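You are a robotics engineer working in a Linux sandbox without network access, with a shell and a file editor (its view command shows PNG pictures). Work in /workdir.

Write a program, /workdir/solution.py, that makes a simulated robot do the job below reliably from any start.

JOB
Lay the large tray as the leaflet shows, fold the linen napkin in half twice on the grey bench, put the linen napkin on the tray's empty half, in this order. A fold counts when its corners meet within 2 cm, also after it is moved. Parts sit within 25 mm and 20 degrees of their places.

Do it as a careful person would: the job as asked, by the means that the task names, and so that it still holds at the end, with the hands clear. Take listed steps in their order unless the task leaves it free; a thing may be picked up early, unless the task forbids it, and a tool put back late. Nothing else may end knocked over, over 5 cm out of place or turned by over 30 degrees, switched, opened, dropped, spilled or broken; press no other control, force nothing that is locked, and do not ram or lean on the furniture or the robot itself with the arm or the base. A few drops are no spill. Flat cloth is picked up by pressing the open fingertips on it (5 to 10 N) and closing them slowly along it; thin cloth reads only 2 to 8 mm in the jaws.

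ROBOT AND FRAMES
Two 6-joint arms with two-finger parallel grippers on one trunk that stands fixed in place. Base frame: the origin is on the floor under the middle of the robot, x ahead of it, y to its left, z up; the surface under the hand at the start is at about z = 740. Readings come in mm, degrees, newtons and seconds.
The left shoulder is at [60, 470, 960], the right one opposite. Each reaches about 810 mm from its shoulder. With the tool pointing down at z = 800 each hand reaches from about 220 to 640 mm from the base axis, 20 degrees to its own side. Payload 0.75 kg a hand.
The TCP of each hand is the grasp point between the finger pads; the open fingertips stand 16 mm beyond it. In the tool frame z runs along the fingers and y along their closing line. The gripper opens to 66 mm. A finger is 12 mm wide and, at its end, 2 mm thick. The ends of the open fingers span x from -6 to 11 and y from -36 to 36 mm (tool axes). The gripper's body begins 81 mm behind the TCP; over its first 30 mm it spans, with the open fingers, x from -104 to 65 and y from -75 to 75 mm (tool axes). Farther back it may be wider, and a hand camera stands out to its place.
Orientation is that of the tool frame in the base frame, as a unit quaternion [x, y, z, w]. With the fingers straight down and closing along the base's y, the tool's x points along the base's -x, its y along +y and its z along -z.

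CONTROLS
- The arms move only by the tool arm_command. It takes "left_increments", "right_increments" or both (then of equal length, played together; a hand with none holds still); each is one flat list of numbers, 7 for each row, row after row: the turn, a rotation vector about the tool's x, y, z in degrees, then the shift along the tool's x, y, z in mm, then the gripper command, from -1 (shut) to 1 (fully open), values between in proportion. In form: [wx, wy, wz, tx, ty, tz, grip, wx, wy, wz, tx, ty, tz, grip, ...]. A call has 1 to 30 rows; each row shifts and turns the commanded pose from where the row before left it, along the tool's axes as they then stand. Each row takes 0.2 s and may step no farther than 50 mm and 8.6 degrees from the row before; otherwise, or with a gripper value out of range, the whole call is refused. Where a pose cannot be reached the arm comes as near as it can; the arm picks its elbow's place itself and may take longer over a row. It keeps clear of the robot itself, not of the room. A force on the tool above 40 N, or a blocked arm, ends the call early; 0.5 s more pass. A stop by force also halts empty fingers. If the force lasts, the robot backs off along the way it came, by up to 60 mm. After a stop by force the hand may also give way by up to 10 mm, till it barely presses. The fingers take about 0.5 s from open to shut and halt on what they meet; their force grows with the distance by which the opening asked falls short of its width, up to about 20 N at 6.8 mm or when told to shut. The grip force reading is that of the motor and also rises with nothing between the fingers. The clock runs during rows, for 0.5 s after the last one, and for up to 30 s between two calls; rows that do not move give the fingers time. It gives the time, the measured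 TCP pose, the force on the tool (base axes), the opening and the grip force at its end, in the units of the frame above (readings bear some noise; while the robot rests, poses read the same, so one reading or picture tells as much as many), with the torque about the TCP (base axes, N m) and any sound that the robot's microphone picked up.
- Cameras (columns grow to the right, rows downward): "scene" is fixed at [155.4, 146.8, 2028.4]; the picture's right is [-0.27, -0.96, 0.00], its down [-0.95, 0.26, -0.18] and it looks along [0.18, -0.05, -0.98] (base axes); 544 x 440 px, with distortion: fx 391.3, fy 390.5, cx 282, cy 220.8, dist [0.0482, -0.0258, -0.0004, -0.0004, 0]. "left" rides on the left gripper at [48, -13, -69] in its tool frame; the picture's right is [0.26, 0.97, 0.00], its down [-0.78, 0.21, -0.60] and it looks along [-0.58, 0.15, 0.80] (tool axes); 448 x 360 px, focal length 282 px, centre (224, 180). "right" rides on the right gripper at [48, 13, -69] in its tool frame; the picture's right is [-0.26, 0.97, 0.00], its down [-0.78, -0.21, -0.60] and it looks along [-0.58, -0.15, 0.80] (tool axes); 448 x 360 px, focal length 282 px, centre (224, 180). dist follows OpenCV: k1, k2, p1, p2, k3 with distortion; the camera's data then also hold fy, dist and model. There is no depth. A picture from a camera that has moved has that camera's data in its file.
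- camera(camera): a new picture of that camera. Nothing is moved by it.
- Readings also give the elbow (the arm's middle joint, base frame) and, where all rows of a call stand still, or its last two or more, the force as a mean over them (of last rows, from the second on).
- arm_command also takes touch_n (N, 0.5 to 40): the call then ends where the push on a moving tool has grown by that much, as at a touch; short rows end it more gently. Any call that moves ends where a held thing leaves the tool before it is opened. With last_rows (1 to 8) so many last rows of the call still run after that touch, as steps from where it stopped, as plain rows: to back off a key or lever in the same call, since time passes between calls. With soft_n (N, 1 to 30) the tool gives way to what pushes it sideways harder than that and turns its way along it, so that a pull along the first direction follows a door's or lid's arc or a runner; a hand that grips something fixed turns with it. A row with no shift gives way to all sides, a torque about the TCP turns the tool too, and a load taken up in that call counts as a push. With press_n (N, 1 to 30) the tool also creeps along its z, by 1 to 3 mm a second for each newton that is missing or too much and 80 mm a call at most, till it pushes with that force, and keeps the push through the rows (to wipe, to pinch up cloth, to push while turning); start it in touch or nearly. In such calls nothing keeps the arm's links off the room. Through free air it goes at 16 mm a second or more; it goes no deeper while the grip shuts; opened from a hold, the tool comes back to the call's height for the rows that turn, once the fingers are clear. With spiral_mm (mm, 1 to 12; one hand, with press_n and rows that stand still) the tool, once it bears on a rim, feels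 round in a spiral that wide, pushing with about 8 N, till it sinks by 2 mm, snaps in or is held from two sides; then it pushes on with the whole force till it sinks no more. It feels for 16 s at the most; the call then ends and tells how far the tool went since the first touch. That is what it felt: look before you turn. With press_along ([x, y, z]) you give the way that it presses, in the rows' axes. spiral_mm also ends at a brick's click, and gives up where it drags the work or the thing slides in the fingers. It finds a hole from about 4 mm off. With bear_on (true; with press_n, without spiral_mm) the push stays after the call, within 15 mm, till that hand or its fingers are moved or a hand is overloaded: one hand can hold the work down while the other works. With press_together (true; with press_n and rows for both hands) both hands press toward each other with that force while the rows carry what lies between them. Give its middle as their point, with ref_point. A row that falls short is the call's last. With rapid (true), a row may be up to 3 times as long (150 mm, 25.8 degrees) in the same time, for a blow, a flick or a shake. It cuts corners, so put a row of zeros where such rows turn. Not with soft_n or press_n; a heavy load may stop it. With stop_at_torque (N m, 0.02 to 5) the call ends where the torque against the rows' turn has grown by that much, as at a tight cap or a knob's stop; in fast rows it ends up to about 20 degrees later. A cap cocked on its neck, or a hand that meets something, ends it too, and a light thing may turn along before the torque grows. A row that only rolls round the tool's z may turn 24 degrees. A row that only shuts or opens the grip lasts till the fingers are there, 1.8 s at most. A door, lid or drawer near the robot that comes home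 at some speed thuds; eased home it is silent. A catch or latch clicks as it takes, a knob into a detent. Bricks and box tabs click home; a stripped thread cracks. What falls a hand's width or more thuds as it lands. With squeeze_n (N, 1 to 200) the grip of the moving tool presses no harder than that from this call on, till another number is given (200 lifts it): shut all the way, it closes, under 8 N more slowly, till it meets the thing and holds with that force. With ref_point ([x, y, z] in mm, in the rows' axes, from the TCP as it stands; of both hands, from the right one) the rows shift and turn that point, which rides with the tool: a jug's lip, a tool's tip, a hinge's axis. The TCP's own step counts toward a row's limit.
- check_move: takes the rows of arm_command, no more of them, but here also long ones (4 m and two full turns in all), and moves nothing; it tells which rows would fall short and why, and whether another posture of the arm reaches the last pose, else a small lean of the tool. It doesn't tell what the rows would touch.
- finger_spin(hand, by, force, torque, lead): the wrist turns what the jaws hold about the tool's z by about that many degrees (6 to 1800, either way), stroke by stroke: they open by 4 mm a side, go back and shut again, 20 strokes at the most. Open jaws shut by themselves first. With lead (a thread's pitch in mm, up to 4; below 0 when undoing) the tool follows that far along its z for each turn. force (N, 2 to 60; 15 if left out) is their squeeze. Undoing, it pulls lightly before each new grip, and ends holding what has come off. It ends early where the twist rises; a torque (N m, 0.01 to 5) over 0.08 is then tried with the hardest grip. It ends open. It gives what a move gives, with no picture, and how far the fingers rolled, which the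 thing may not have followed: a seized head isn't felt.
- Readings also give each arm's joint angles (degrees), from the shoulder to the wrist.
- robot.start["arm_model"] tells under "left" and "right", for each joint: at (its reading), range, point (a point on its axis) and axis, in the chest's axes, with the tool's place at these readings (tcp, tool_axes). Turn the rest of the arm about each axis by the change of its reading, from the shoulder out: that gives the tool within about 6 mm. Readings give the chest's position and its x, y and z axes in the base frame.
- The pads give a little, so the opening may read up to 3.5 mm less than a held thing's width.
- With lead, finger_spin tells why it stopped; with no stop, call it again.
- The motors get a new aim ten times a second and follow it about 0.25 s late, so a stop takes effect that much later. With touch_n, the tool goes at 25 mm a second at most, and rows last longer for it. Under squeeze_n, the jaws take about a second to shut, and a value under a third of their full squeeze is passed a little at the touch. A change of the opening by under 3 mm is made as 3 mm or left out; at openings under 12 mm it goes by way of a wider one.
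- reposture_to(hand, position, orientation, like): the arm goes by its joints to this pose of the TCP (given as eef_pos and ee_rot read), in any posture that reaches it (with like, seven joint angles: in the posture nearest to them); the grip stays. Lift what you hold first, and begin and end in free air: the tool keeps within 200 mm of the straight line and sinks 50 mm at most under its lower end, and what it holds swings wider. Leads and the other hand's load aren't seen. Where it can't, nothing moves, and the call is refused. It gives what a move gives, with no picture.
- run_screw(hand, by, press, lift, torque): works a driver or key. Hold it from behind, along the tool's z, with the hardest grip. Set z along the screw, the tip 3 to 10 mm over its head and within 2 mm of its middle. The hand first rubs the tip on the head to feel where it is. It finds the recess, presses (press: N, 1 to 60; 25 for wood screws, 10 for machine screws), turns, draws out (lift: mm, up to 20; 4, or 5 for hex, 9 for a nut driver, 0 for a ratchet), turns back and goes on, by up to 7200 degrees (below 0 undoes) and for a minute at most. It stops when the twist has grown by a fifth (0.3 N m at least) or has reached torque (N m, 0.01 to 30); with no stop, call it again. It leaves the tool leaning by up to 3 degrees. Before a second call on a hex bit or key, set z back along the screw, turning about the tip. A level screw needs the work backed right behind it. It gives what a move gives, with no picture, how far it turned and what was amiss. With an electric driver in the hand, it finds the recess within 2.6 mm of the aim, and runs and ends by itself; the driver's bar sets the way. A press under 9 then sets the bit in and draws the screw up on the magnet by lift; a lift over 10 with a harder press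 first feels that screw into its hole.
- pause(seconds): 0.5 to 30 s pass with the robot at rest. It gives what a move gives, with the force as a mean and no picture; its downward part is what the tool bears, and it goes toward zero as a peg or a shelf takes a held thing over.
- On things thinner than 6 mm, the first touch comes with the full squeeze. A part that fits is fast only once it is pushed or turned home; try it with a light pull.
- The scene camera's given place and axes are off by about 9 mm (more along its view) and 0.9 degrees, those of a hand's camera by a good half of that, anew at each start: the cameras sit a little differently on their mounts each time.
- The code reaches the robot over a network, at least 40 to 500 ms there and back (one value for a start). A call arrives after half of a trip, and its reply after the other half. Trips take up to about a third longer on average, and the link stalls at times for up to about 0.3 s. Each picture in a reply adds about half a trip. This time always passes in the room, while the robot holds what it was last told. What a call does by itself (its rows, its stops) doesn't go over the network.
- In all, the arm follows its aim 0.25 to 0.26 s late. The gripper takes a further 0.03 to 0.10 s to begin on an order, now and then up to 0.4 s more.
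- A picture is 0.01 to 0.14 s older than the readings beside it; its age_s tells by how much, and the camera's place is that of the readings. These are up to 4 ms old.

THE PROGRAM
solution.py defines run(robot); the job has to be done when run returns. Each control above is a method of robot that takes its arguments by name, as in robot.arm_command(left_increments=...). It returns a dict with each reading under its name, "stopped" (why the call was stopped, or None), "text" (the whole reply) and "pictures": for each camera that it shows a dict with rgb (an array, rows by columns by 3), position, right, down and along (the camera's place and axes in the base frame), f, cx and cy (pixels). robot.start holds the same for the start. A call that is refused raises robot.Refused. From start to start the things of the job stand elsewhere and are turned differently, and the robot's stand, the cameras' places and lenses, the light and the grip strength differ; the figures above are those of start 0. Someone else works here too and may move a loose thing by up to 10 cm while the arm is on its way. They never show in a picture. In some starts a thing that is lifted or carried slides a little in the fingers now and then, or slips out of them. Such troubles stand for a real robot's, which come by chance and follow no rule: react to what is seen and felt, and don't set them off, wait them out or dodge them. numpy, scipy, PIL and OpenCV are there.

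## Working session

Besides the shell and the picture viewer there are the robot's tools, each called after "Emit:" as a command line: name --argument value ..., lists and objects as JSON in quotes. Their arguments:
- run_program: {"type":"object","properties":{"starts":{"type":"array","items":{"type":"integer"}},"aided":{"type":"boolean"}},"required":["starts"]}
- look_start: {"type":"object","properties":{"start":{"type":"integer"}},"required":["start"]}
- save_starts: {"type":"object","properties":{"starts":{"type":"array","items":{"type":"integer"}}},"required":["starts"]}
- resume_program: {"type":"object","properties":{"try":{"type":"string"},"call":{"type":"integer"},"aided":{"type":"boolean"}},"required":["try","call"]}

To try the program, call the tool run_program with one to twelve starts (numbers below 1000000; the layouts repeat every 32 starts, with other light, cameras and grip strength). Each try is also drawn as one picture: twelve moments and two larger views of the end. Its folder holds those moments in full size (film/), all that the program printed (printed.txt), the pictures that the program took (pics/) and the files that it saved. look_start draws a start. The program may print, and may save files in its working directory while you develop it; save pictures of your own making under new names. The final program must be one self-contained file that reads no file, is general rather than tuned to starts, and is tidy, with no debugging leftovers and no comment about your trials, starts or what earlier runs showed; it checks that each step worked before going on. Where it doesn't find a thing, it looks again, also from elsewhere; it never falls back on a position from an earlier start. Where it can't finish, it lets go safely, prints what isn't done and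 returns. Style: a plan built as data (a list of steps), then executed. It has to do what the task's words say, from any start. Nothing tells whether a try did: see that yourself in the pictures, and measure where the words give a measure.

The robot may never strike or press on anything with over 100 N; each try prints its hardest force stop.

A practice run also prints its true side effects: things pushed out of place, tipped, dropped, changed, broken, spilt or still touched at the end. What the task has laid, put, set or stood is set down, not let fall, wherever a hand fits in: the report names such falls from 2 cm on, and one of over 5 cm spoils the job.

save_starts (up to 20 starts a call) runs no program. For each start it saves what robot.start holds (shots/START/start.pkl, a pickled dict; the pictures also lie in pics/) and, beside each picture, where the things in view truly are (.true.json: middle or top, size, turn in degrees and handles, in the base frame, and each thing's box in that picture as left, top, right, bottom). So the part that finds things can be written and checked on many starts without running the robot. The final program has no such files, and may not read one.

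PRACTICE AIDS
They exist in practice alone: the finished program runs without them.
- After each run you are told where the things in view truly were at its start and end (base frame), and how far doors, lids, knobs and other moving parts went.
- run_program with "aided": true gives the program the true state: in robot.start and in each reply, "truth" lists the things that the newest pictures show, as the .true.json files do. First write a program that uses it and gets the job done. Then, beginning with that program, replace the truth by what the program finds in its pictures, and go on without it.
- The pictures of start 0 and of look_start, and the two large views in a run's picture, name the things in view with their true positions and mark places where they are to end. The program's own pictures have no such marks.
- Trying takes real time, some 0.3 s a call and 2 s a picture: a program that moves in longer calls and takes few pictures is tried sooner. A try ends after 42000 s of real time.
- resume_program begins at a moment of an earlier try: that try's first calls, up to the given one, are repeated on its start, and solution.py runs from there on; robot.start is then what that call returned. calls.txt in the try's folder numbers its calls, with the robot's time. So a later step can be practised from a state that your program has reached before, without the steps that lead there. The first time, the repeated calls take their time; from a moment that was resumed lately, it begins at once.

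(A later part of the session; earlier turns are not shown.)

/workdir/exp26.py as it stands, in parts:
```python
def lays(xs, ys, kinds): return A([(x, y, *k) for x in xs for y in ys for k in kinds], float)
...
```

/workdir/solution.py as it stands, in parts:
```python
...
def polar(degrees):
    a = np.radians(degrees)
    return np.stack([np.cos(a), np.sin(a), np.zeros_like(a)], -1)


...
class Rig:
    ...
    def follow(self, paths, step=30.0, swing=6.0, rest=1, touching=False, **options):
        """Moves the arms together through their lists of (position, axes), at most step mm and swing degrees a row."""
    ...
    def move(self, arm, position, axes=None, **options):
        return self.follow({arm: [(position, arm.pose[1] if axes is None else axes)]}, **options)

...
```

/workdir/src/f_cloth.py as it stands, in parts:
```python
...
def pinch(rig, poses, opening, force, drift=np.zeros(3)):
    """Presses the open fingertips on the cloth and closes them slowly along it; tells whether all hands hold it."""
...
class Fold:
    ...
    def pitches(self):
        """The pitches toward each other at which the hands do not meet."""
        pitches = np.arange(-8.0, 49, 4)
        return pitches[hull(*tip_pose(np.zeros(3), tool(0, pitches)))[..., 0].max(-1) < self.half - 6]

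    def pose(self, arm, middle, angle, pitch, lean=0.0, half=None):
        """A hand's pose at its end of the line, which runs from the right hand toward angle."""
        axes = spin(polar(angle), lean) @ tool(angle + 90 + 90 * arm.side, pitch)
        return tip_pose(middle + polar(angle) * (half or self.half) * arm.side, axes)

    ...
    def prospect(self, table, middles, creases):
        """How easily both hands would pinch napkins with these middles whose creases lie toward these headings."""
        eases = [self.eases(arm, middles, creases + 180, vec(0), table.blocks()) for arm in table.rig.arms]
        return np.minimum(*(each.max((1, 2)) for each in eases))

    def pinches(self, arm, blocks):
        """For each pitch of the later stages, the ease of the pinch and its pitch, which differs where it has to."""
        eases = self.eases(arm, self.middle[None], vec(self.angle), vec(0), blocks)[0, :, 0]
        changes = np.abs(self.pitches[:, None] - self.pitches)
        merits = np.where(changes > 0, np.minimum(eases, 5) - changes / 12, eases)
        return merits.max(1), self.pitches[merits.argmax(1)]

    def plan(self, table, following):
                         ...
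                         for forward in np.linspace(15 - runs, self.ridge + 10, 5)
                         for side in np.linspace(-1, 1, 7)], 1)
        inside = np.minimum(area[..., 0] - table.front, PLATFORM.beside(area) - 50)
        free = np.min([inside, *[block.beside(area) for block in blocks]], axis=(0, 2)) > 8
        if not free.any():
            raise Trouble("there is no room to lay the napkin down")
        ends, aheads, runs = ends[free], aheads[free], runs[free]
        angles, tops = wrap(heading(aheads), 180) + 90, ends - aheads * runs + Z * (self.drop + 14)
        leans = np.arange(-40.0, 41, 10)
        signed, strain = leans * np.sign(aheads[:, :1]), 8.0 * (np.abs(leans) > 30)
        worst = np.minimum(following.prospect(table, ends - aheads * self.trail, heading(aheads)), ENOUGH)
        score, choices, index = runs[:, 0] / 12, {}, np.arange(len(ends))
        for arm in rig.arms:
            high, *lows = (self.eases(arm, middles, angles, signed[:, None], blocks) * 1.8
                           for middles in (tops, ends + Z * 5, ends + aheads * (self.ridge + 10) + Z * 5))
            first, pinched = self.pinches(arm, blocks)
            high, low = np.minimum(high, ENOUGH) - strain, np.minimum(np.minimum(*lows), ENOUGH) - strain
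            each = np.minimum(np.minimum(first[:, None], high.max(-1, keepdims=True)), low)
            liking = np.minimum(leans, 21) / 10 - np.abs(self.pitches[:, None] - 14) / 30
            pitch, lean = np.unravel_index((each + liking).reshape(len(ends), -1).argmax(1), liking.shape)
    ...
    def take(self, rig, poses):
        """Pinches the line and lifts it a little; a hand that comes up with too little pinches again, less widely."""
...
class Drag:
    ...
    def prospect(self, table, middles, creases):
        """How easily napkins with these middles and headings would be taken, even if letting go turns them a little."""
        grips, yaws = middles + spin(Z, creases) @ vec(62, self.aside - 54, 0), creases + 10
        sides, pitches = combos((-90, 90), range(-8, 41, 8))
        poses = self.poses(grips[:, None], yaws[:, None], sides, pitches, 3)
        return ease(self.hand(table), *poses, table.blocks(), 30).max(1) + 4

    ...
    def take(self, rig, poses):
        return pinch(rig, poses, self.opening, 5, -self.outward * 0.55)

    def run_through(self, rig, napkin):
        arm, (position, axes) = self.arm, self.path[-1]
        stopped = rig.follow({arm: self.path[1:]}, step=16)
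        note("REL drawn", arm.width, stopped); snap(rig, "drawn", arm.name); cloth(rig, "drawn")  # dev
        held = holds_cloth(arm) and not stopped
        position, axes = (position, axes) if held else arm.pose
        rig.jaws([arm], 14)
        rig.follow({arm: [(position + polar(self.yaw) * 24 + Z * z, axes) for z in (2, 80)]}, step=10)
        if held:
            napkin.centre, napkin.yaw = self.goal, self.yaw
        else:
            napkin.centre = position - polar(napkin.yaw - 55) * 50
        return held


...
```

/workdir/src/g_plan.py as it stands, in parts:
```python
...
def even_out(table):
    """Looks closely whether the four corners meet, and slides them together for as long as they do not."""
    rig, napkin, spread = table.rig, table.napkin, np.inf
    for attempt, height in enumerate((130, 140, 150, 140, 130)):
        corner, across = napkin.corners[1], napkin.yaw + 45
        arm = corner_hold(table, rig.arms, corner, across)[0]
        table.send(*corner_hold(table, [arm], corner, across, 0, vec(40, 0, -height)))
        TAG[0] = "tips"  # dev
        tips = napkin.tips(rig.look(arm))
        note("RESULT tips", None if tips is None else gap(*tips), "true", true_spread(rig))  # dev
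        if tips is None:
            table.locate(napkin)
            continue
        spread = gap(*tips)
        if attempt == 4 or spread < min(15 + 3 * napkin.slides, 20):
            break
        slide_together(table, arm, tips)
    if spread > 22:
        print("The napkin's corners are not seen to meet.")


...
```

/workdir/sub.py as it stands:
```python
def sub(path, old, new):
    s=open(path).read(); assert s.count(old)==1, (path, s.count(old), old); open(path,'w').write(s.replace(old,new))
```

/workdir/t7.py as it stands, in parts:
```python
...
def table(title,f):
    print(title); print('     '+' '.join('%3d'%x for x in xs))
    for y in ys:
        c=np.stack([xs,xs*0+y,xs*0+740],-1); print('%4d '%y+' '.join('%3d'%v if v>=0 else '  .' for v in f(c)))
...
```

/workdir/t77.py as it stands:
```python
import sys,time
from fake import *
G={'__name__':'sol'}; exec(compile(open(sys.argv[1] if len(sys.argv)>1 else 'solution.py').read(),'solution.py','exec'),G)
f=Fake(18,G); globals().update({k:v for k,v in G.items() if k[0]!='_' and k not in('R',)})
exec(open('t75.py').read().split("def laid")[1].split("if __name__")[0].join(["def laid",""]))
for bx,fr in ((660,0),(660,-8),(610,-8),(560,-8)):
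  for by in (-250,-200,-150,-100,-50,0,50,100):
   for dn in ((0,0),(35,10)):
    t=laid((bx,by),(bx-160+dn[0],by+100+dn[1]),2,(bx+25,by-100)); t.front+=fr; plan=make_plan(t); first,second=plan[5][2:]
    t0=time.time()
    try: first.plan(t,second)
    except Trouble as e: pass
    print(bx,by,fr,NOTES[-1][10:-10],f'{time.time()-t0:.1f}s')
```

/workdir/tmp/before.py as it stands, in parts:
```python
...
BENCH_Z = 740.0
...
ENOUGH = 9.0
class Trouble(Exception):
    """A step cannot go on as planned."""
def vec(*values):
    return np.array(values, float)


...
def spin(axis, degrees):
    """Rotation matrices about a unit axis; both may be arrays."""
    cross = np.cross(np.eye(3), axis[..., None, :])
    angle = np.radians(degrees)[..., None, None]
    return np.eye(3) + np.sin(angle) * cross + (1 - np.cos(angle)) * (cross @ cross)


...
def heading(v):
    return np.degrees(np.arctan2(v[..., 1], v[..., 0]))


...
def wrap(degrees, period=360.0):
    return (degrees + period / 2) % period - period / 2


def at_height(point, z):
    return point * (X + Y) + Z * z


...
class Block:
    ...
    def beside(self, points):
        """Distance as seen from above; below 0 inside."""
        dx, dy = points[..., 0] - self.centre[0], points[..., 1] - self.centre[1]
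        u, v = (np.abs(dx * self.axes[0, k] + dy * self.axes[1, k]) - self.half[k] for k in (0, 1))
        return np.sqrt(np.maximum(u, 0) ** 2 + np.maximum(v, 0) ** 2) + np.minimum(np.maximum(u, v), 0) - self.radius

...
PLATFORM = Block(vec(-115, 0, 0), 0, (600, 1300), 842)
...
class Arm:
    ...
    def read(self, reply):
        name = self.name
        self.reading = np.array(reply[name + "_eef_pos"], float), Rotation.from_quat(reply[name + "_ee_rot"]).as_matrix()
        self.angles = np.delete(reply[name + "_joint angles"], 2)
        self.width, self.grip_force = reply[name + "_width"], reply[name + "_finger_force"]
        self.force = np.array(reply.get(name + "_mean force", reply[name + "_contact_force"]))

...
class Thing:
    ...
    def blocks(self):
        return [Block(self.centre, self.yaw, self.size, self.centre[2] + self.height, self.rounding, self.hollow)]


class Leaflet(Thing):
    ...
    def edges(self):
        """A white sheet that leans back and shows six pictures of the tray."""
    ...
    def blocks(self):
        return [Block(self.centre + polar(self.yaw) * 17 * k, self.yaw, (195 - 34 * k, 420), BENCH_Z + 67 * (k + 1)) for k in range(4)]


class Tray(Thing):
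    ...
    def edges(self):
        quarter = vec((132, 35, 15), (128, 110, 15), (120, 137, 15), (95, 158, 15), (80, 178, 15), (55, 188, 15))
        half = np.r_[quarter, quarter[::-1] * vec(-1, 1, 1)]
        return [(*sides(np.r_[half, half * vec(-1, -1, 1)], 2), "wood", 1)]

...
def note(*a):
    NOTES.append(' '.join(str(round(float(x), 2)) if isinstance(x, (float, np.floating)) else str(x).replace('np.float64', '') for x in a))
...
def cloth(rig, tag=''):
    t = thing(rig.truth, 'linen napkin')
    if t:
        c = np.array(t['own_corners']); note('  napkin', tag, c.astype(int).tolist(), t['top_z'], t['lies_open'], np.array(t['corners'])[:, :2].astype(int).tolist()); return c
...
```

```bash
cd /workdir && python3 - <<'EOF'
from sub import sub
sub('src/f_cloth.py',"""        rig.follow({arm: [(position + polar(self.yaw) * 24 + Z * z, axes) for z in (2, 80)]}, step=10)
""","""        if rig.follow({arm: [(position + polar(self.yaw) * 24 + Z * z, axes) for z in (2, 80)]}, step=10):
            rig.move(arm, arm.pose[0] + Z * 60, step=10)
""")
sub('src/g_plan.py',"min(15 + 3 * napkin.slides, 20)","min(15 + 1.5 * napkin.slides, 18)")
sub('src/f_cloth.py',"""        leans = np.arange(-40.0, 41, 10)
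        signed, strain = leans * np.sign(aheads[:, :1]), 8.0 * (np.abs(leans) > 30)
""","""        leans = np.arange(-40.0, 41, 10)
        signed = leans * np.sign(aheads[:, :1])
        strain = 8.0 * (np.abs(leans) > 30)  # the steepest leans are only for what is out of reach without them
""")
EOF
./mk.sh final && awk 'length>120' solution.py; wc -l solution.py; python3 -m pyflakes solution.py 2>/dev/null; grep -n -i -E "note\(|snap\(|TAG|dev|pickle|open\(|truth|start [0-9]" solution.py; sed -n '/^class Fold/,/^    def take/p' solution.py; cat src/b_see.py
```

```text
1641 solution.py
504:def stages(*poses):
523:    last_look = 0  # the stage of a hold from which the hand sees it for the last time
606:        return stages((tips + out * 50 + Z * 55, axes), (tips + out * 17 + Z * (11 if laid else 3), axes), (tips, axes),
643:        return stages((tips - steep[..., 2] * 75, axes), (tips - steep[..., 2] * 32, axes), (tips, axes),
692:        return stages(*((tips + shift, axes) for shift in (-fingers * 75, -fingers * 30, 0, Z * lift))), liking
1309:        """For each pitch of the later stages, the ease of the pinch and its pitch, which differs where it has to."""
1372:    def within_reach(self, arm, middle, angle, stage, half):
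1373:        """A hand's pose at a stage from 0 (pinch) over 1 (top) to 2 (end), leaning as planned or as it can."""
1375:        pitch, lean = np.interp(stage, (0, 1), (first, later)), np.interp(stage, (0, 1, 2), (0, high, low))
class Fold:
    """A fold that both hands make: they pinch up its line near both ends, let the halves hang and lay them down."""

    def __init__(self, half, insets, nearer, opening, bias, low, taut, thickness, lays):
        """The hands pinch at most half from the line's middle, and the insets from the napkin's left and right edge.

        Each aims a little nearer to the robot, since pressed fingertips slide ahead and hanging cloth shifts.
        The bias keeps the upper half a little shorter, so that the edges under it stay in sight.
        Jaws that read less than the thickness have missed a layer.
        The lays are the ranges of x, y and heading at which the line may end, and of how far it trails till there."""
        self.half = self.widest = half
        self.insets, self.nearer, self.opening, self.bias = insets, nearer, opening, bias
        self.low, self.taut, self.thickness, self.lays = low, taut, thickness, np.transpose(combos(*lays))
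        self.ridge = opening / 2  # the cloth between the fingers
        self.drop = NAPKIN_SIDE / 2 - self.ridge - 5  # the cloth that hangs under them
        self.trail = NAPKIN_SIDE / 4 - self.ridge  # from them back to the middle of the laid napkin

    @property
    def pitches(self):
        """The pitches toward each other at which the hands do not meet."""
        pitches = np.arange(-8.0, 49, 4)
        return pitches[hull(*tip_pose(np.zeros(3), tool(0, pitches)))[..., 0].max(-1) < self.half - 6]

    def pose(self, arm, middle, angle, pitch, lean=0.0, half=None):
        """A hand's pose at its end of the line, which runs from the right hand toward angle."""
        axes = spin(polar(angle), lean) @ tool(angle + 90 + 90 * arm.side, pitch)
        return tip_pose(middle + polar(angle) * (half or self.half) * arm.side, axes)

    def eases(self, arm, middles, angles, leans, blocks):
        """The ease of each line (first axis) with each pitch (second) and lean (third)."""
        pose = self.pose(arm, middles[:, None, None], angles[:, None, None], self.pitches[:, None], leans)
        return ease(arm, *pose, blocks, self.opening / 2)

    def prospect(self, table, middles, creases):
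        """How easily both hands would pinch napkins with these middles whose creases lie toward these headings."""
        eases = [self.eases(arm, middles, creases + 180, vec(0), table.blocks()) for arm in table.rig.arms]
        return np.minimum(*(each.max((1, 2)) for each in eases))

    def pinches(self, arm, blocks):
        """For each pitch of the later stages, the ease of the pinch and its pitch, which differs where it has to."""
        eases = self.eases(arm, self.middle[None], vec(self.angle), vec(0), blocks)[0, :, 0]
        changes = np.abs(self.pitches[:, None] - self.pitches)
        merits = np.where(changes > 0, np.minimum(eases, 5) - changes / 12, eases)
        return merits.max(1), self.pitches[merits.argmax(1)]

    def plan(self, table, following):
        """Sets the line, where to lay the fold down with an eye on the following step, and each hand's tilts."""
        rig, corners, blocks = table.rig, table.napkin.corners, table.blocks()
        self.angle = heading(corners[0] - corners[1] + corners[3] - corners[2]) + 90
        left, right = (table.napkin.waist - corners[:2].mean(0)) @ polar(self.angle) + vec(-1, 1) * self.insets
        self.half = np.clip((left - right) / 2, 28, self.widest)
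        self.middle = at_height(corners[:2].mean(0), BENCH_Z) + polar(self.angle) * (left - self.half)
        ends, aheads, runs = at_height(self.lays[:, :3], BENCH_Z), polar(self.lays[:, 2]), self.lays[:, 3:]
        area = np.stack([ends + aheads * forward + np.cross(Z, aheads) * side * (self.half + 16)
                         for forward in np.linspace(15 - runs, self.ridge + 10, 5)
                         for side in np.linspace(-1, 1, 7)], 1)
        inside = np.minimum(area[..., 0] - table.front, PLATFORM.beside(area) - 50)
        free = np.min([inside, *[block.beside(area) for block in blocks]], axis=(0, 2)) > 8
        if not free.any():
            raise Trouble("there is no room to lay the napkin down")
        ends, aheads, runs = ends[free], aheads[free], runs[free]
        angles, tops = wrap(heading(aheads), 180) + 90, ends - aheads * runs + Z * (self.drop + 14)
        leans = np.arange(-40.0, 41, 10)
        signed = leans * np.sign(aheads[:, :1])
        strain = 8.0 * (np.abs(leans) > 30)  # the steepest leans are only for what is out of reach without them
        worst = np.minimum(following.prospect(table, ends - aheads * self.trail, heading(aheads)), ENOUGH)
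        score, choices, index = runs[:, 0] / 12, {}, np.arange(len(ends))
        for arm in rig.arms:
            high, *lows = (self.eases(arm, middles, angles, signed[:, None], blocks) * 1.8
                           for middles in (tops, ends + Z * 5, ends + aheads * (self.ridge + 10) + Z * 5))
            first, pinched = self.pinches(arm, blocks)
            high, low = np.minimum(high, ENOUGH) - strain, np.minimum(np.minimum(*lows), ENOUGH) - strain
            each = np.minimum(np.minimum(first[:, None], high.max(-1, keepdims=True)), low)
            liking = np.minimum(leans, 21) / 10 - np.abs(self.pitches[:, None] - 14) / 30
            pitch, lean = np.unravel_index((each + liking).reshape(len(ends), -1).argmax(1), liking.shape)
            start = (high[index, pitch] + leans / 10).argmax(1)
            choices[arm] = np.c_[pinched[pitch], self.pitches[pitch], signed[index, start], signed[index, lean]]
            worst, score = np.minimum(worst, each[index, pitch, lean]), score + liking[pitch, lean] + leans[start] / 15
        best = np.argmax(worst + 3 * np.minimum(worst, 4) + score)
        if worst[best] < -3:
            raise Trouble("the hands cannot fold the napkin from where it lies")
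        self.top, self.end, self.end_angle, self.ahead = tops[best], ends[best], angles[best], aheads[best]
        self.hands = {arm: choices[arm][best] for arm in rig.arms}
        middle = self.middle - spin(Z, self.angle - self.end_angle) @ self.ahead * self.bias
        return {arm: self.pose(arm, middle - X * nearer, self.angle, self.hands[arm][0])
                for arm, nearer in zip(rig.arms, self.nearer)}

    def take(self, rig, poses):


# Reading pictures

def ramp(values, low, high):
    return np.clip((values - low) / (high - low), 0, 1)


def closed(image, size):
    """The image with its dark gaps filled where they are narrower than size pixels."""
    disc = cv2.getStructuringElement(cv2.MORPH_ELLIPSE, (size, size))
    return cv2.morphologyEx(image.astype(np.float32), cv2.MORPH_CLOSE, disc)


def largest(mask):
    """The mask's largest connected part."""
    parts = ndimage.label(mask)[0]
    return parts == np.bincount(parts.ravel(), mask.ravel()).argmax()


def colours(rgb):
    """How green, maroon, wooden, light and like a bright line each pixel is; NaN where the robot hides the view."""
    level = np.log(cv2.GaussianBlur(rgb, (0, 0), 0.6) + 4)
    light, tint = level.mean(2), level[..., ::2] - level[..., 1:2]
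    plain = (np.linalg.norm(tint, axis=2) < 0.2) & (light > 4.4)
    plain |= not plain.any()
    red, blue = np.moveaxis(tint - np.median(tint[plain], axis=0), 2, 0)
    hidden = ndimage.binary_opening((light < 4.0) & (np.hypot(red, blue) < 0.16), iterations=2)
    unstriped, lines = closed(light, 11), light + closed(-light, 11)
    maps = {"green": ramp(-red - 0.4 * blue, 0.1, 0.3), "maroon": ramp(red, 0.15, 0.35) * ramp(blue, -0.15, 0),
            "wood": ramp(red - 0.5 * blue, 0.15, 0.35), "light": light * 4, "line": ramp(lines, 0.02, 0.1),
            "cloth": np.maximum(unstriped, np.percentile(light[plain], 15)) * 4}
    maps["glaze"] = maps["light"] * (closed(maps["green"], 9) > 0.5)
    hidden = ndimage.binary_dilation(hidden, iterations=2)
    return {name: np.where(hidden, np.nan, values) for name, values in maps.items()}


def grid(centre, reach, cell, z):
    xs, ys = (np.arange(-(r // cell), r // cell + 1) * cell + c for c, r in zip(centre[:2], np.broadcast_to(reach, 2)))
    return np.stack([*np.meshgrid(xs, ys, indexing="ij"), np.full((len(xs), len(ys)), z)], -1).reshape(-1, 3)


def rectangle(length, width, z=0.0):
    return vec((1, 1, 1), (-1, 1, 1), (-1, -1, 1), (1, -1, 1)) * vec(length / 2, width / 2, z)


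def sides(corners, count, face=Z):
    """Points on the sides of a polygon that runs counter-clockwise round its face, and the ways out of it there."""
    ends = np.roll(corners, -1, axis=0)
    t = (np.arange(count)[:, None] + 0.5) / count
    points = corners[:, None] * (1 - t) + ends[:, None] * t
    return points.reshape(-1, 3), np.repeat(np.cross(unit(ends - corners), face), count, axis=0)


def circle(radius, z):
    out = polar(np.arange(0, 360, 10.0))
    return out * radius + Z * z, out


def contrast(view, colour, insides, outsides):
    """By how much, from -1 to 1, the colour is stronger at the first points than at the second."""
    inside, outside = (sample(view.colours[colour], view.project(points)) for points in (insides, outsides))
    return np.nan_to_num(np.clip(inside - outside, -1, 1))


def fit(view, edges, places, yaws, step, slop):
    """Score, place and heading with which edges, given as (points, ways out, colour, weight), match the view best."""
    def score(places, yaw, depth):
        total = 0
        for points, outs, colour, weight in edges:
            shifts = (0, -depth - 6) if colour == "line" else (-depth, depth)
            ends = (places[:, None] + (points + outs * shift) @ spin(Z, yaw).T for shift in shifts)
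            total += weight * contrast(view, colour, *ends).mean(1)
        return total / sum(abs(edge[3]) for edge in edges)

    def best(places, yaws, depth):
        scores = np.array([score(places, yaw, depth) for yaw in yaws])
        yaw, place = np.unravel_index(scores.argmax(), scores.shape)
        return scores.max(), places[place], yaws[yaw]

    places = places[np.isfinite(sample(view.rgb, view.project(places[:, None] + edges[0][0][::4]))[..., 0]).any(1)]
    if not len(places):
        return 0.0, None, None
    _, place, yaw = best(places, yaws, step)
    pixel, turns = np.linalg.norm(place - view.origin) / view.lens[0, 0], np.ptp(yaws[:2]) * vec(0, -1, 1, -2, 2)
    for scale in 0.5 ** np.arange(1, 5):
        _, place, yaw = best(grid(place, 2.1 * step * scale, step * scale, place[2]),
                             np.unique(yaw + turns * scale), max(step * scale, 0.8 * pixel, slop / 2))
    return score(place[None], yaw, max(slop, 1.5 * pixel))[0], place, yaw


class Trace:
    """Where, within reach pixels of an outline, the brightness falls most steeply from its left to its right."""

    def __init__(self, view, brightness, points, tangents, reach):
        pixels = view.project(points)
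        ahead = unit(view.project(points + tangents) - pixels + 1e-9)
        self.normals = np.stack([-ahead[:, 1], ahead[:, 0]], 1)
        offsets = np.arange(-reach - 1, reach + 1.01, 0.25)
        profile = sample(brightness, pixels[:, None] + offsets[:, None] * self.normals[:, None])
        fall = np.nan_to_num((profile[:, :-8] - profile[:, 8:]) / np.nan_to_num(profile).max(1, keepdims=True).clip(1))
        peak = fall.argmax(1)
        self.pixels = pixels + offsets[4:-4][peak, None] * self.normals
        self.good = (fall.max(1) > 0.065) & (peak > 0) & (peak < fall.shape[1] - 1)

    def misfit(self, view, points):
        return ((view.project(points) - self.pixels) * self.normals).sum(1)[self.good]


def register(view, brightness, points, tangents, reach, play=(20, 20, 20, 2, 2, 2)):
    """The view, moved by about play till an outline up to reach mm off lies on its edges, and their trace."""
    change, reach = np.zeros(6), reach * view.lens[0, 0] / np.linalg.norm(points.mean(0) - view.origin)
    for pixels in (max(4, reach), max(4, reach / 2), max(3, reach / 4), 2):
        trace = Trace(view.shifted(change), brightness, points, tangents, pixels)
        change = least_squares(lambda x: np.r_[trace.misfit(view.shifted(x), points), x / play],
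                               change, loss="soft_l1", f_scale=0.4).x
    trace.good[trace.good] = np.abs(trace.misfit(view.shifted(change), points)) < 1.2
    return view.shifted(change), trace
```

```bash
cd /workdir && ./mk.sh && cp solution.py tmp/before.py && python3 - <<'EOF'
s=open('src/f_cloth.py').read()
a=s.index("    def plan(self, table, following):"); b=s.index("    def take(self, rig, poses):\n        \"\"\"Pinches the line")
new='''    def set_line(self, napkin):
        """Puts the line through the napkin's middle, with its ends the insets from the edges."""
        corners = napkin.corners
        self.angle = heading(corners[0] - corners[1] + corners[3] - corners[2]) + 90
        left, right = (napkin.waist - corners[:2].mean(0)) @ polar(self.angle) + vec(-1, 1) * self.insets
        self.half = np.clip((left - right) / 2, 28, self.widest)
        self.middle = at_height(corners[:2].mean(0), BENCH_Z) + polar(self.angle) * (left - self.half)

    def free_lays(self, table):
        """The ends, directions and runs of the lays that keep the cloth on the bench and off all things."""
        ends, aheads, runs = at_height(self.lays[:, :3], BENCH_Z), polar(self.lays[:, 2]), self.lays[:, 3:]
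        area = np.stack([ends + aheads * forward + np.cross(Z, aheads) * side * (self.half + 16)
                         for forward in np.linspace(15 - runs, self.ridge + 10, 5)
                         for side in np.linspace(-1, 1, 7)], 1)
        inside = np.minimum(area[..., 0] - table.front, PLATFORM.beside(area) - 50)
        free = np.min([inside, *[block.beside(area) for block in table.blocks()]], axis=(0, 2)) > 8
        if not free.any():
            raise Trouble("there is no room to lay the napkin down")
        return ends[free], aheads[free], runs[free]

    def tilts(self, arm, tops, ends, aheads, angles, blocks):
        """For each lay, a hand's best tilts (two pitches and two leans), their ease and how well they suit cloth."""
        leans, index = np.arange(-40.0, 41, 10), np.arange(len(ends))
        signed = leans * np.sign(aheads[:, :1])
        strain = 8.0 * (np.abs(leans) > 30)  # the steepest leans are only for what is out of reach without them
        high, *lows = (np.minimum(self.eases(arm, middles, angles, signed[:, None], blocks) * 1.8, ENOUGH) - strain
                       for middles in (tops, ends + Z * 5, ends + aheads * (self.ridge + 10) + Z * 5))
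        first, pinched = self.pinches(arm, blocks)
        eases = np.minimum(np.minimum(first[:, None], high.max(-1, keepdims=True)), np.minimum(*lows))
        liking = np.minimum(leans, 21) / 10 - np.abs(self.pitches[:, None] - 14) / 30
        pitch, lean = np.unravel_index((eases + liking).reshape(len(ends), -1).argmax(1), liking.shape)
        start = (high[index, pitch] + leans / 10).argmax(1)
        return (np.c_[pinched[pitch], self.pitches[pitch], signed[index, start], signed[index, lean]],
                eases[index, pitch, lean], liking[pitch, lean] + leans[start] / 15)

    def plan(self, table, following):
        """Chooses where to lay the fold down, with an eye on the following step; returns the poses for the pinch."""
        arms = table.rig.arms
        self.set_line(table.napkin)
        ends, aheads, runs = self.free_lays(table)
        angles, tops = wrap(heading(aheads), 180) + 90, ends - aheads * runs + Z * (self.drop + 14)
        tilts, eases, likings = zip(*(self.tilts(arm, tops, ends, aheads, angles, table.blocks()) for arm in arms))
        worst = np.min([*eases, following.prospect(table, ends - aheads * self.trail, heading(aheads))], axis=0)
        best = np.argmax(worst + 3 * np.minimum(worst, 4) + sum(likings) + runs[:, 0] / 12)
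        note("plan fold", self.middle, self.angle, "to", ends[best], angles[best], *[each[best] for each in tilts], "ease", worst[best], "run", runs[best, 0], "half", self.half)  # dev
        if worst[best] < -3:
            raise Trouble("the hands cannot fold the napkin from where it lies")
        self.top, self.end, self.end_angle, self.ahead = tops[best], ends[best], angles[best], aheads[best]
        self.hands = {arm: each[best] for arm, each in zip(arms, tilts)}
        middle = self.middle - spin(Z, self.angle - self.end_angle) @ self.ahead * self.bias
        return {arm: self.pose(arm, middle - X * nearer, self.angle, self.hands[arm][0])
                for arm, nearer in zip(arms, self.nearer)}

'''
open('src/f_cloth.py','w').write(s[:a]+new+s[b:])
EOF
./mk.sh && (python3 t77.py tmp/before.py | sed 's/ [0-9.]*s$//' > tmp/b.txt & python3 t77.py | sed 's/ [0-9.]*s$//' > tmp/a.txt; wait; wc -l tmp/a.txt; diff tmp/a.txt tmp/b.txt && echo same); python3 dry.py 21 3 | grep -E "^[0-9]|fold|TROU|Trace" | cut -c1-170; ./mk.sh final; awk 'length>120' solution.py; grep -n -E "note\(|snap\(|TAG|# dev|pickle|truth" solution.py; cp -r src src_069
```

```text
64 tmp/a.txt
same
21 t 429 calls 170 cpu 7
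     plan fold [497.  -9. 740.] 92.67 to [460.  80. 740.] 5.0 [ -4.  -4.  10. -30.] [16. 16. 40. 30.] ease -0.34 run 145.0 half 124.0
     plan fold [456.8 116.9 740. ] 95.0 to [530.  20. 740.] 75.0 [ 36.  36.  30. -20.] [48. 48. 30. 10.] ease 3.6 run 230.0 half 44.5
3 t 449 calls 176 cpu 7
     plan fold [343. 234. 740.] 89.59 to [400.  80. 740.] 5.0 [  4.   4.  30. -20.] [20. 20. 30. 20.] ease 5.16 run 145.0 half 124.0
     plan fold [396.8 116.9 740. ] 95.0 to [470. 100. 740.] 75.0 [36. 36. 30. 10.] [36. 36. 30.  0.] ease 6.61 run 230.0 half 44.5
```

Emit:
run_program --starts '[26,27,28,29,30,31,1010,1013,1027,1031,1036,1039]'

```text
start 26: the program ran to its end; ended at 500 s after 215 calls; force stops 0; side effects: none; picture: runs/069_start26/film.png
truly, at the start (base frame, mm): green saucer middle [342.0, 343.0, 751.0], turned 70.0 degrees; green cup middle [569.0, 315.0, 771.0], turned 39.0 degrees; sugar sachet middle [619.0, -193.0, 781.0], turned -100.0 degrees; linen napkin middle [423.0, 3.0, 740.0], its own corners [[277.0, 137.0, 740.0], [289.0, -143.0, 740.0], [569.0, -131.0, 740.0], [557.0, 149.0, 740.0]], 100% lying open; grey bench top [560.0, -100.0, 740.0], turned -90.0 degrees; tray's empty half top [390.0, -282.0, 748.0], turned -90.0 degrees; microwave timer dial middle [550.0, 876.0, 1007.0], turned to 0.0 degrees (shut 0.0, open 300.0); microwave power dial middle [550.0, 876.0, 1104.0], turned to 180.0 degrees (shut 0.0, open 180.0); large wooden tray middle [390.0, -365.0, 748.0], turned -90.0 degrees; sugar holder middle [619.0, -193.0, 752.0], turned -100.0 degrees; leaflet middle [790.0, -316.0, 873.0], turned -83.0 degrees
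truly, at the end (base frame, mm): green saucer middle [422.0, -450.0, 759.0], turned 72.0 degrees; green cup middle [410.0, -451.0, 786.0], turned 178.0 degrees; sugar sachet middle [307.0, -452.0, 750.0], turned 180.0 degrees; linen napkin middle [382.0, -279.0, 753.0], its own corners [[327.0, -211.0, 749.0], [325.0, -227.0, 775.0], [322.0, -218.0, 748.0], [321.0, -221.0, 748.0]], 17% lying open; grey bench top [560.0, -100.0, 740.0], turned -90.0 degrees; tray's empty half top [390.0, -282.0, 748.0], turned -90.0 degrees; large wooden tray middle [390.0, -365.0, 748.0], turned -90.0 degrees
truly, parts that move: microwave timer dial turns from 0 (shut) to 300 (open) degrees: 0 at the start, 0 to 0 on the way, 0 at the end; microwave power dial turns from 0 (shut) to 180 (open) degrees: 180 at the start, 180 to 180 on the way, 180 at the end

start 27: the program ran to its end; ended at 562 s after 230 calls; force stops 0; side effects: none; picture: runs/069_start27/film.png
truly, at the start (base frame, mm): green saucer middle [482.0, 217.0, 751.0], turned -161.0 degrees; green cup middle [692.0, 196.0, 771.0], turned -48.0 degrees; sugar sachet middle [638.0, -384.0, 781.0], turned -101.0 degrees; linen napkin middle [450.0, -100.0, 740.0], its own corners [[305.0, 35.0, 740.0], [315.0, -245.0, 740.0], [595.0, -235.0, 740.0], [585.0, 45.0, 740.0]], 100% lying open; grey bench top [610.0, -200.0, 740.0], turned -90.0 degrees; tray's empty half top [440.0, -382.0, 748.0], turned -90.0 degrees; large wooden tray middle [440.0, -465.0, 748.0], turned -90.0 degrees; sugar holder middle [638.0, -384.0, 752.0], turned -101.0 degrees
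truly, at the end (base frame, mm): green saucer middle [479.0, -548.0, 759.0], turned -163.0 degrees; green cup middle [461.0, -548.0, 786.0], turned 177.0 degrees; sugar sachet middle [364.0, -553.0, 750.0], turned -179.0 degrees; linen napkin middle [459.0, -379.0, 753.0], its own corners [[398.0, -316.0, 755.0], [400.0, -313.0, 748.0], [408.0, -317.0, 748.0], [402.0, -325.0, 755.0]], 16% lying open; grey bench top [610.0, -200.0, 740.0], turned -90.0 degrees; tray's empty half top [440.0, -382.0, 748.0], turned -90.0 degrees; large wooden tray middle [440.0, -465.0, 748.0], turned -90.0 degrees

start 28: the program ran to its end; ended at 494 s after 200 calls; force stops 0; side effects: none; picture: runs/069_start28/film.png
truly, at the start (base frame, mm): green saucer middle [328.0, 126.0, 751.0], turned -98.0 degrees; green cup middle [603.0, 158.0, 771.0], turned -79.0 degrees; sugar sachet middle [577.0, -363.0, 781.0], turned -101.0 degrees; linen napkin middle [380.0, -147.0, 740.0], its own corners [[217.0, -34.0, 740.0], [267.0, -310.0, 740.0], [543.0, -260.0, 740.0], [493.0, 16.0, 740.0]], 100% lying open; grey bench top [560.0, -250.0, 740.0], turned -90.0 degrees; tray's empty half top [390.0, -432.0, 748.0], turned -90.0 degrees; large wooden tray middle [390.0, -515.0, 748.0], turned -90.0 degrees; sugar holder middle [577.0, -363.0, 752.0], turned -101.0 degrees
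truly, at the end (base frame, mm): green saucer middle [427.0, -600.0, 759.0], turned -127.0 degrees; green cup middle [415.0, -604.0, 786.0], turned -172.0 degrees; sugar sachet middle [309.0, -601.0, 750.0], turned 0.0 degrees; linen napkin middle [377.0, -437.0, 751.0], its own corners [[310.0, -403.0, 748.0], [296.0, -395.0, 756.0], [296.0, -410.0, 748.0], [307.0, -394.0, 751.0]], 19% lying open; grey bench top [560.0, -250.0, 740.0], turned -90.0 degrees; tray's empty half top [390.0, -432.0, 748.0], turned -90.0 degrees; large wooden tray middle [390.0, -515.0, 748.0], turned -90.0 degrees
truly, parts that move: microwave timer dial turns from 0 (shut) to 300 (open) degrees: 0 at the start, 0 to 0 on the way, 0 at the end; microwave power dial turns from 0 (shut) to 180 (open) degrees: 180 at the start, 180 to 180 on the way, 180 at the end

start 29: the program ran to its end; ended at 536 s after 212 calls; force stops 0; side effects: none; picture: runs/069_start29/film.png
truly, at the start (base frame, mm): green saucer middle [389.0, 297.0, 751.0], turned -164.0 degrees; green cup middle [696.0, 301.0, 771.0], turned -11.0 degrees; sugar sachet middle [626.0, -126.0, 781.0], turned -81.0 degrees; linen napkin middle [450.0, 50.0, 740.0], its own corners [[305.0, 185.0, 740.0], [315.0, -95.0, 740.0], [595.0, -85.0, 740.0], [585.0, 195.0, 740.0]], 100% lying open; grey bench top [610.0, -50.0, 740.0], turned -90.0 degrees; tray's empty half top [440.0, -232.0, 748.0], turned -90.0 degrees; brass finial middle [400.0, -1040.0, 775.0], turned -90.0 degrees
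truly, at the end (base frame, mm): green saucer middle [475.0, -398.0, 759.0], turned -163.0 degrees; green cup middle [458.0, -398.0, 786.0], turned 175.0 degrees; sugar sachet middle [359.0, -402.0, 750.0], turned 180.0 degrees; linen napkin middle [435.0, -230.0, 753.0], its own corners [[385.0, -166.0, 748.0], [381.0, -168.0, 758.0], [383.0, -164.0, 749.0], [389.0, -165.0, 748.0]], 17% lying open; grey bench top [610.0, -50.0, 740.0], turned -90.0 degrees; tray's empty half top [440.0, -232.0, 748.0], turned -90.0 degrees; large wooden tray middle [440.0, -315.0, 748.0], turned -90.0 degrees

start 30: the program ran to its end; ended at 545 s after 213 calls; force stops 0; side effects: none; picture: runs/069_start30/film.png
truly, at the start (base frame, mm): green saucer middle [427.0, 341.0, 751.0], turned -86.0 degrees; green cup middle [699.0, 207.0, 771.0], turned -133.0 degrees; sugar sachet middle [628.0, -217.0, 781.0], turned -108.0 degrees; linen napkin middle [392.0, 39.0, 740.0], its own corners [[250.0, 177.0, 740.0], [254.0, -103.0, 740.0], [534.0, -99.0, 740.0], [530.0, 181.0, 740.0]], 100% lying open; grey bench top [610.0, -50.0, 740.0], turned -90.0 degrees; tray's empty half top [440.0, -232.0, 748.0], turned -90.0 degrees; large wooden tray middle [440.0, -315.0, 748.0], turned -90.0 degrees; sugar holder middle [628.0, -217.0, 752.0], turned -108.0 degrees; leaflet middle [774.0, -291.0, 873.0], turned -91.0 degrees
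truly, at the end (base frame, mm): green saucer middle [475.0, -401.0, 759.0], turned -81.0 degrees; green cup middle [465.0, -401.0, 787.0], turned 172.0 degrees; sugar sachet middle [359.0, -389.0, 750.0], turned -180.0 degrees; linen napkin middle [441.0, -225.0, 754.0], its own corners [[395.0, -164.0, 751.0], [382.0, -168.0, 753.0], [383.0, -165.0, 753.0], [386.0, -166.0, 752.0]], 17% lying open; grey bench top [610.0, -50.0, 740.0], turned -90.0 degrees; tray's empty half top [440.0, -232.0, 748.0], turned -90.0 degrees; large wooden tray middle [440.0, -315.0, 748.0], turned -90.0 degrees

start 31: the program ran to its end; ended at 544 s after 220 calls; force stops 0; side effects: none; picture: runs/069_start31/film.png
truly, at the start (base frame, mm): green saucer middle [371.0, 302.0, 751.0], turned 179.0 degrees; green cup middle [647.0, 220.0, 771.0], turned -91.0 degrees; sugar sachet middle [625.0, -353.0, 781.0], turned -64.0 degrees; linen napkin middle [490.0, -47.0, 740.0], its own corners [[343.0, 86.0, 740.0], [358.0, -194.0, 740.0], [637.0, -179.0, 740.0], [622.0, 100.0, 740.0]], 100% lying open; grey bench top [610.0, -150.0, 740.0], turned -90.0 degrees; tray's empty half top [440.0, -332.0, 748.0], turned -90.0 degrees
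truly, at the end (base frame, mm): green saucer middle [480.0, -497.0, 759.0], turned -177.0 degrees; green cup middle [470.0, -497.0, 787.0], turned -175.0 degrees; sugar sachet middle [361.0, -499.0, 750.0], turned 0.0 degrees; linen napkin middle [445.0, -330.0, 753.0], its own corners [[382.0, -271.0, 758.0], [389.0, -271.0, 764.0], [388.0, -264.0, 759.0], [388.0, -273.0, 757.0]], 17% lying open; grey bench top [610.0, -150.0, 740.0], turned -90.0 degrees; tray's empty half top [440.0, -332.0, 748.0], turned -90.0 degrees; large wooden tray middle [440.0, -415.0, 748.0], turned -90.0 degrees

start 1010: the program ran to its end; ended at 414 s after 167 calls; force stops 0; side effects: none; picture: runs/069_start1010/film.png
truly, at the start (base frame, mm): green saucer middle [442.0, 325.0, 751.0], turned 33.0 degrees; green cup middle [641.0, 392.0, 771.0], turned -73.0 degrees; sugar sachet middle [687.0, -157.0, 781.0], turned -75.0 degrees; linen napkin middle [531.0, 58.0, 740.0], its own corners [[379.0, 185.0, 740.0], [404.0, -94.0, 740.0], [683.0, -69.0, 740.0], [658.0, 210.0, 740.0]], 100% lying open; grey bench top [660.0, -50.0, 740.0], turned -90.0 degrees; tray's empty half top [490.0, -232.0, 748.0], turned -90.0 degrees; large wooden tray middle [490.0, -315.0, 748.0], turned -90.0 degrees; sugar holder middle [687.0, -157.0, 752.0], turned -75.0 degrees
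truly, at the end (base frame, mm): green saucer middle [524.0, -399.0, 759.0], turned 35.0 degrees; green cup middle [512.0, -399.0, 786.0], turned -176.0 degrees; sugar sachet middle [410.0, -403.0, 750.0], turned 179.0 degrees; linen napkin middle [497.0, 138.0, 750.0], its own corners [[535.0, 246.0, 740.0], [416.0, 62.0, 740.0], [433.0, 31.0, 740.0], [621.0, 205.0, 755.0]], 31% lying open; grey bench top [660.0, -50.0, 740.0], turned -90.0 degrees; tray's empty half top [490.0, -232.0, 748.0], turned -90.0 degrees
Could not fold the napkin in half: the napkin cannot be made out anywhere.
Not done: fold the napkin in half; fold the napkin in half again; make the napkin's corners meet; put the napkin on the tray's empty half; make the napkin's corners meet on the tray; see that the tray is still laid.

start 1013: the program ran to its end; ended at 713 s after 297 calls; force stops 0; side effects: none; picture: runs/069_start1013/film.png
truly, at the start (base frame, mm): green saucer middle [400.0, 292.0, 751.0], turned -94.0 degrees; green cup middle [619.0, 289.0, 771.0], turned 80.0 degrees; sugar sachet middle [678.0, -173.0, 781.0], turned -88.0 degrees; linen napkin middle [497.0, -9.0, 740.0], its own corners [[351.0, 124.0, 740.0], [364.0, -155.0, 740.0], [643.0, -142.0, 740.0], [630.0, 137.0, 740.0]], 100% lying open; grey bench top [660.0, -100.0, 740.0], turned -90.0 degrees; tray's empty half top [490.0, -282.0, 748.0], turned -90.0 degrees; large wooden tray middle [490.0, -365.0, 748.0], turned -90.0 degrees; sugar holder middle [678.0, -173.0, 752.0], turned -88.0 degrees
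truly, at the end (base frame, mm): green saucer middle [525.0, -452.0, 759.0], turned -95.0 degrees; green cup middle [509.0, -454.0, 786.0], turned -179.0 degrees; sugar sachet middle [410.0, -450.0, 750.0], turned 179.0 degrees; linen napkin middle [502.0, -274.0, 754.0], its own corners [[461.0, -200.0, 751.0], [443.0, -222.0, 752.0], [445.0, -210.0, 759.0], [449.0, -214.0, 749.0]], 16% lying open; grey bench top [660.0, -100.0, 740.0], turned -90.0 degrees; tray's empty half top [491.0, -282.0, 748.0], turned -90.0 degrees; large wooden tray middle [491.0, -365.0, 748.0], turned -90.0 degrees

start 1027: the program ran to its end; ended at 577 s after 238 calls; force stops 0; side effects: none; picture: runs/069_start1027/film.png
truly, at the start (base frame, mm): green saucer middle [417.0, 437.0, 751.0], turned 99.0 degrees; green cup middle [656.0, 191.0, 771.0], turned 133.0 degrees; sugar sachet middle [572.0, -59.0, 781.0], turned -113.0 degrees; linen napkin middle [343.0, 234.0, 740.0], its own corners [[204.0, 375.0, 740.0], [202.0, 95.0, 740.0], [482.0, 93.0, 740.0], [484.0, 373.0, 740.0]], 100% lying open; grey bench top [560.0, 100.0, 740.0], turned -90.0 degrees; tray's empty half top [390.0, -82.0, 748.0], turned -90.0 degrees; brass finial middle [400.0, -890.0, 775.0], turned -90.0 degrees; brass finial middle [350.0, -890.0, 775.0], turned -90.0 degrees; dark post middle [400.0, -940.0, 830.0], turned -90.0 degrees; dark post middle [350.0, -940.0, 830.0], turned -90.0 degrees; brass finial middle [450.0, -890.0, 775.0], turned -90.0 degrees; dark post middle [450.0, -940.0, 830.0], turned -90.0 degrees; drip needle middle [499.0, -942.0, 805.0], turned -90.0 degrees; post board middle [420.0, -940.0, 757.0], turned -90.0 degrees
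truly, at the end (base frame, mm): green saucer middle [429.0, -251.0, 759.0], turned 101.0 degrees; green cup middle [420.0, -249.0, 787.0], turned -177.0 degrees; sugar sachet middle [310.0, -254.0, 750.0], turned -178.0 degrees; linen napkin middle [406.0, -86.0, 753.0], its own corners [[375.0, -10.0, 748.0], [363.0, -16.0, 750.0], [362.0, -6.0, 749.0], [371.0, -9.0, 749.0]], 17% lying open; grey bench top [560.0, 100.0, 740.0], turned -90.0 degrees; tray's empty half top [390.0, -82.0, 748.0], turned -90.0 degrees
The napkin's corners are not seen to meet.

start 1031: the program ran to its end; ended at 505 s after 223 calls; force stops 0; side effects: none; picture: runs/069_start1031/film.png
truly, at the start (base frame, mm): green saucer middle [338.0, 184.0, 751.0], turned -86.0 degrees; green cup middle [524.0, 92.0, 771.0], turned -37.0 degrees; sugar sachet middle [629.0, -354.0, 781.0], turned -80.0 degrees; linen napkin middle [450.0, -150.0, 740.0], its own corners [[305.0, -15.0, 740.0], [315.0, -295.0, 740.0], [595.0, -285.0, 740.0], [585.0, -5.0, 740.0]], 100% lying open; grey bench top [610.0, -250.0, 740.0], turned -90.0 degrees; tray's empty half top [440.0, -432.0, 748.0], turned -90.0 degrees; microwave timer dial middle [600.0, 727.0, 1007.0], turned to 0.0 degrees (shut 0.0, open 300.0); large wooden tray middle [440.0, -515.0, 748.0], turned -90.0 degrees; sugar holder middle [629.0, -354.0, 752.0], turned -80.0 degrees; leaflet middle [781.0, -471.0, 873.0], turned -86.0 degrees
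truly, at the end (base frame, mm): green saucer middle [476.0, -603.0, 759.0], turned -118.0 degrees; green cup middle [464.0, -603.0, 786.0], turned -178.0 degrees; sugar sachet middle [360.0, -600.0, 750.0], turned 0.0 degrees; linen napkin middle [438.0, -423.0, 752.0], its own corners [[383.0, -374.0, 748.0], [389.0, -371.0, 757.0], [380.0, -365.0, 761.0], [381.0, -371.0, 748.0]], 16% lying open; grey bench top [610.0, -250.0, 740.0], turned -90.0 degrees; tray's empty half top [440.0, -432.0, 748.0], turned -90.0 degrees; large wooden tray middle [440.0, -515.0, 748.0], turned -90.0 degrees
truly, parts that move: microwave timer dial turns from 0 (shut) to 300 (open) degrees: 0 at the start, 0 to 0 on the way, 0 at the end

start 1036: the program ran to its end; ended at 457 s after 189 calls; force stops 0; side effects: none; picture: runs/069_start1036/film.png
truly, at the start (base frame, mm): green saucer middle [342.0, 178.0, 751.0], turned -6.0 degrees; green cup middle [560.0, 204.0, 771.0], turned -85.0 degrees; sugar sachet middle [632.0, -337.0, 781.0], turned -81.0 degrees; linen napkin middle [489.0, -82.0, 740.0], its own corners [[326.0, 31.0, 740.0], [376.0, -245.0, 740.0], [652.0, -195.0, 740.0], [602.0, 81.0, 740.0]], 100% lying open; grey bench top [610.0, -200.0, 740.0], turned -90.0 degrees; tray's empty half top [440.0, -382.0, 748.0], turned -90.0 degrees; large wooden tray middle [440.0, -465.0, 748.0], turned -90.0 degrees; sugar holder middle [632.0, -337.0, 752.0], turned -81.0 degrees
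truly, at the end (base frame, mm): green saucer middle [478.0, -552.0, 759.0], turned -9.0 degrees; green cup middle [468.0, -553.0, 787.0], turned 179.0 degrees; sugar sachet middle [359.0, -553.0, 750.0], turned 0.0 degrees; linen napkin middle [439.0, -376.0, 751.0], its own corners [[371.0, -316.0, 753.0], [376.0, -310.0, 749.0], [375.0, -315.0, 748.0], [374.0, -320.0, 753.0]], 20% lying open; grey bench top [610.0, -200.0, 740.0], turned -90.0 degrees; tray's empty half top [440.0, -382.0, 748.0], turned -90.0 degrees; large wooden tray middle [440.0, -465.0, 748.0], turned -90.0 degrees

start 1039: the program ran to its end; ended at 565 s after 212 calls; force stops 0; side effects: none; picture: runs/069_start1039/film.png
truly, at the start (base frame, mm): green saucer middle [417.0, 281.0, 751.0], turned 174.0 degrees; green cup middle [701.0, 188.0, 771.0], turned 86.0 degrees; sugar sachet middle [622.0, -116.0, 781.0], turned -87.0 degrees; linen napkin middle [450.0, 50.0, 740.0], its own corners [[305.0, 185.0, 740.0], [315.0, -95.0, 740.0], [595.0, -85.0, 740.0], [585.0, 195.0, 740.0]], 100% lying open; grey bench top [610.0, -50.0, 740.0], turned -90.0 degrees; tray's empty half top [440.0, -232.0, 748.0], turned -90.0 degrees; brass finial middle [450.0, -1040.0, 775.0], turned -90.0 degrees
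truly, at the end (base frame, mm): green saucer middle [476.0, -396.0, 759.0], turned 173.0 degrees; green cup middle [460.0, -395.0, 786.0], turned -177.0 degrees; sugar sachet middle [361.0, -398.0, 750.0], turned -180.0 degrees; linen napkin middle [445.0, -225.0, 753.0], its own corners [[398.0, -157.0, 748.0], [394.0, -165.0, 749.0], [394.0, -158.0, 748.0], [397.0, -160.0, 748.0]], 16% lying open; grey bench top [610.0, -50.0, 740.0], turned -90.0 degrees; tray's empty half top [440.0, -232.0, 748.0], turned -90.0 degrees; large wooden tray middle [440.0, -315.0, 748.0], turned -90.0 degrees
```

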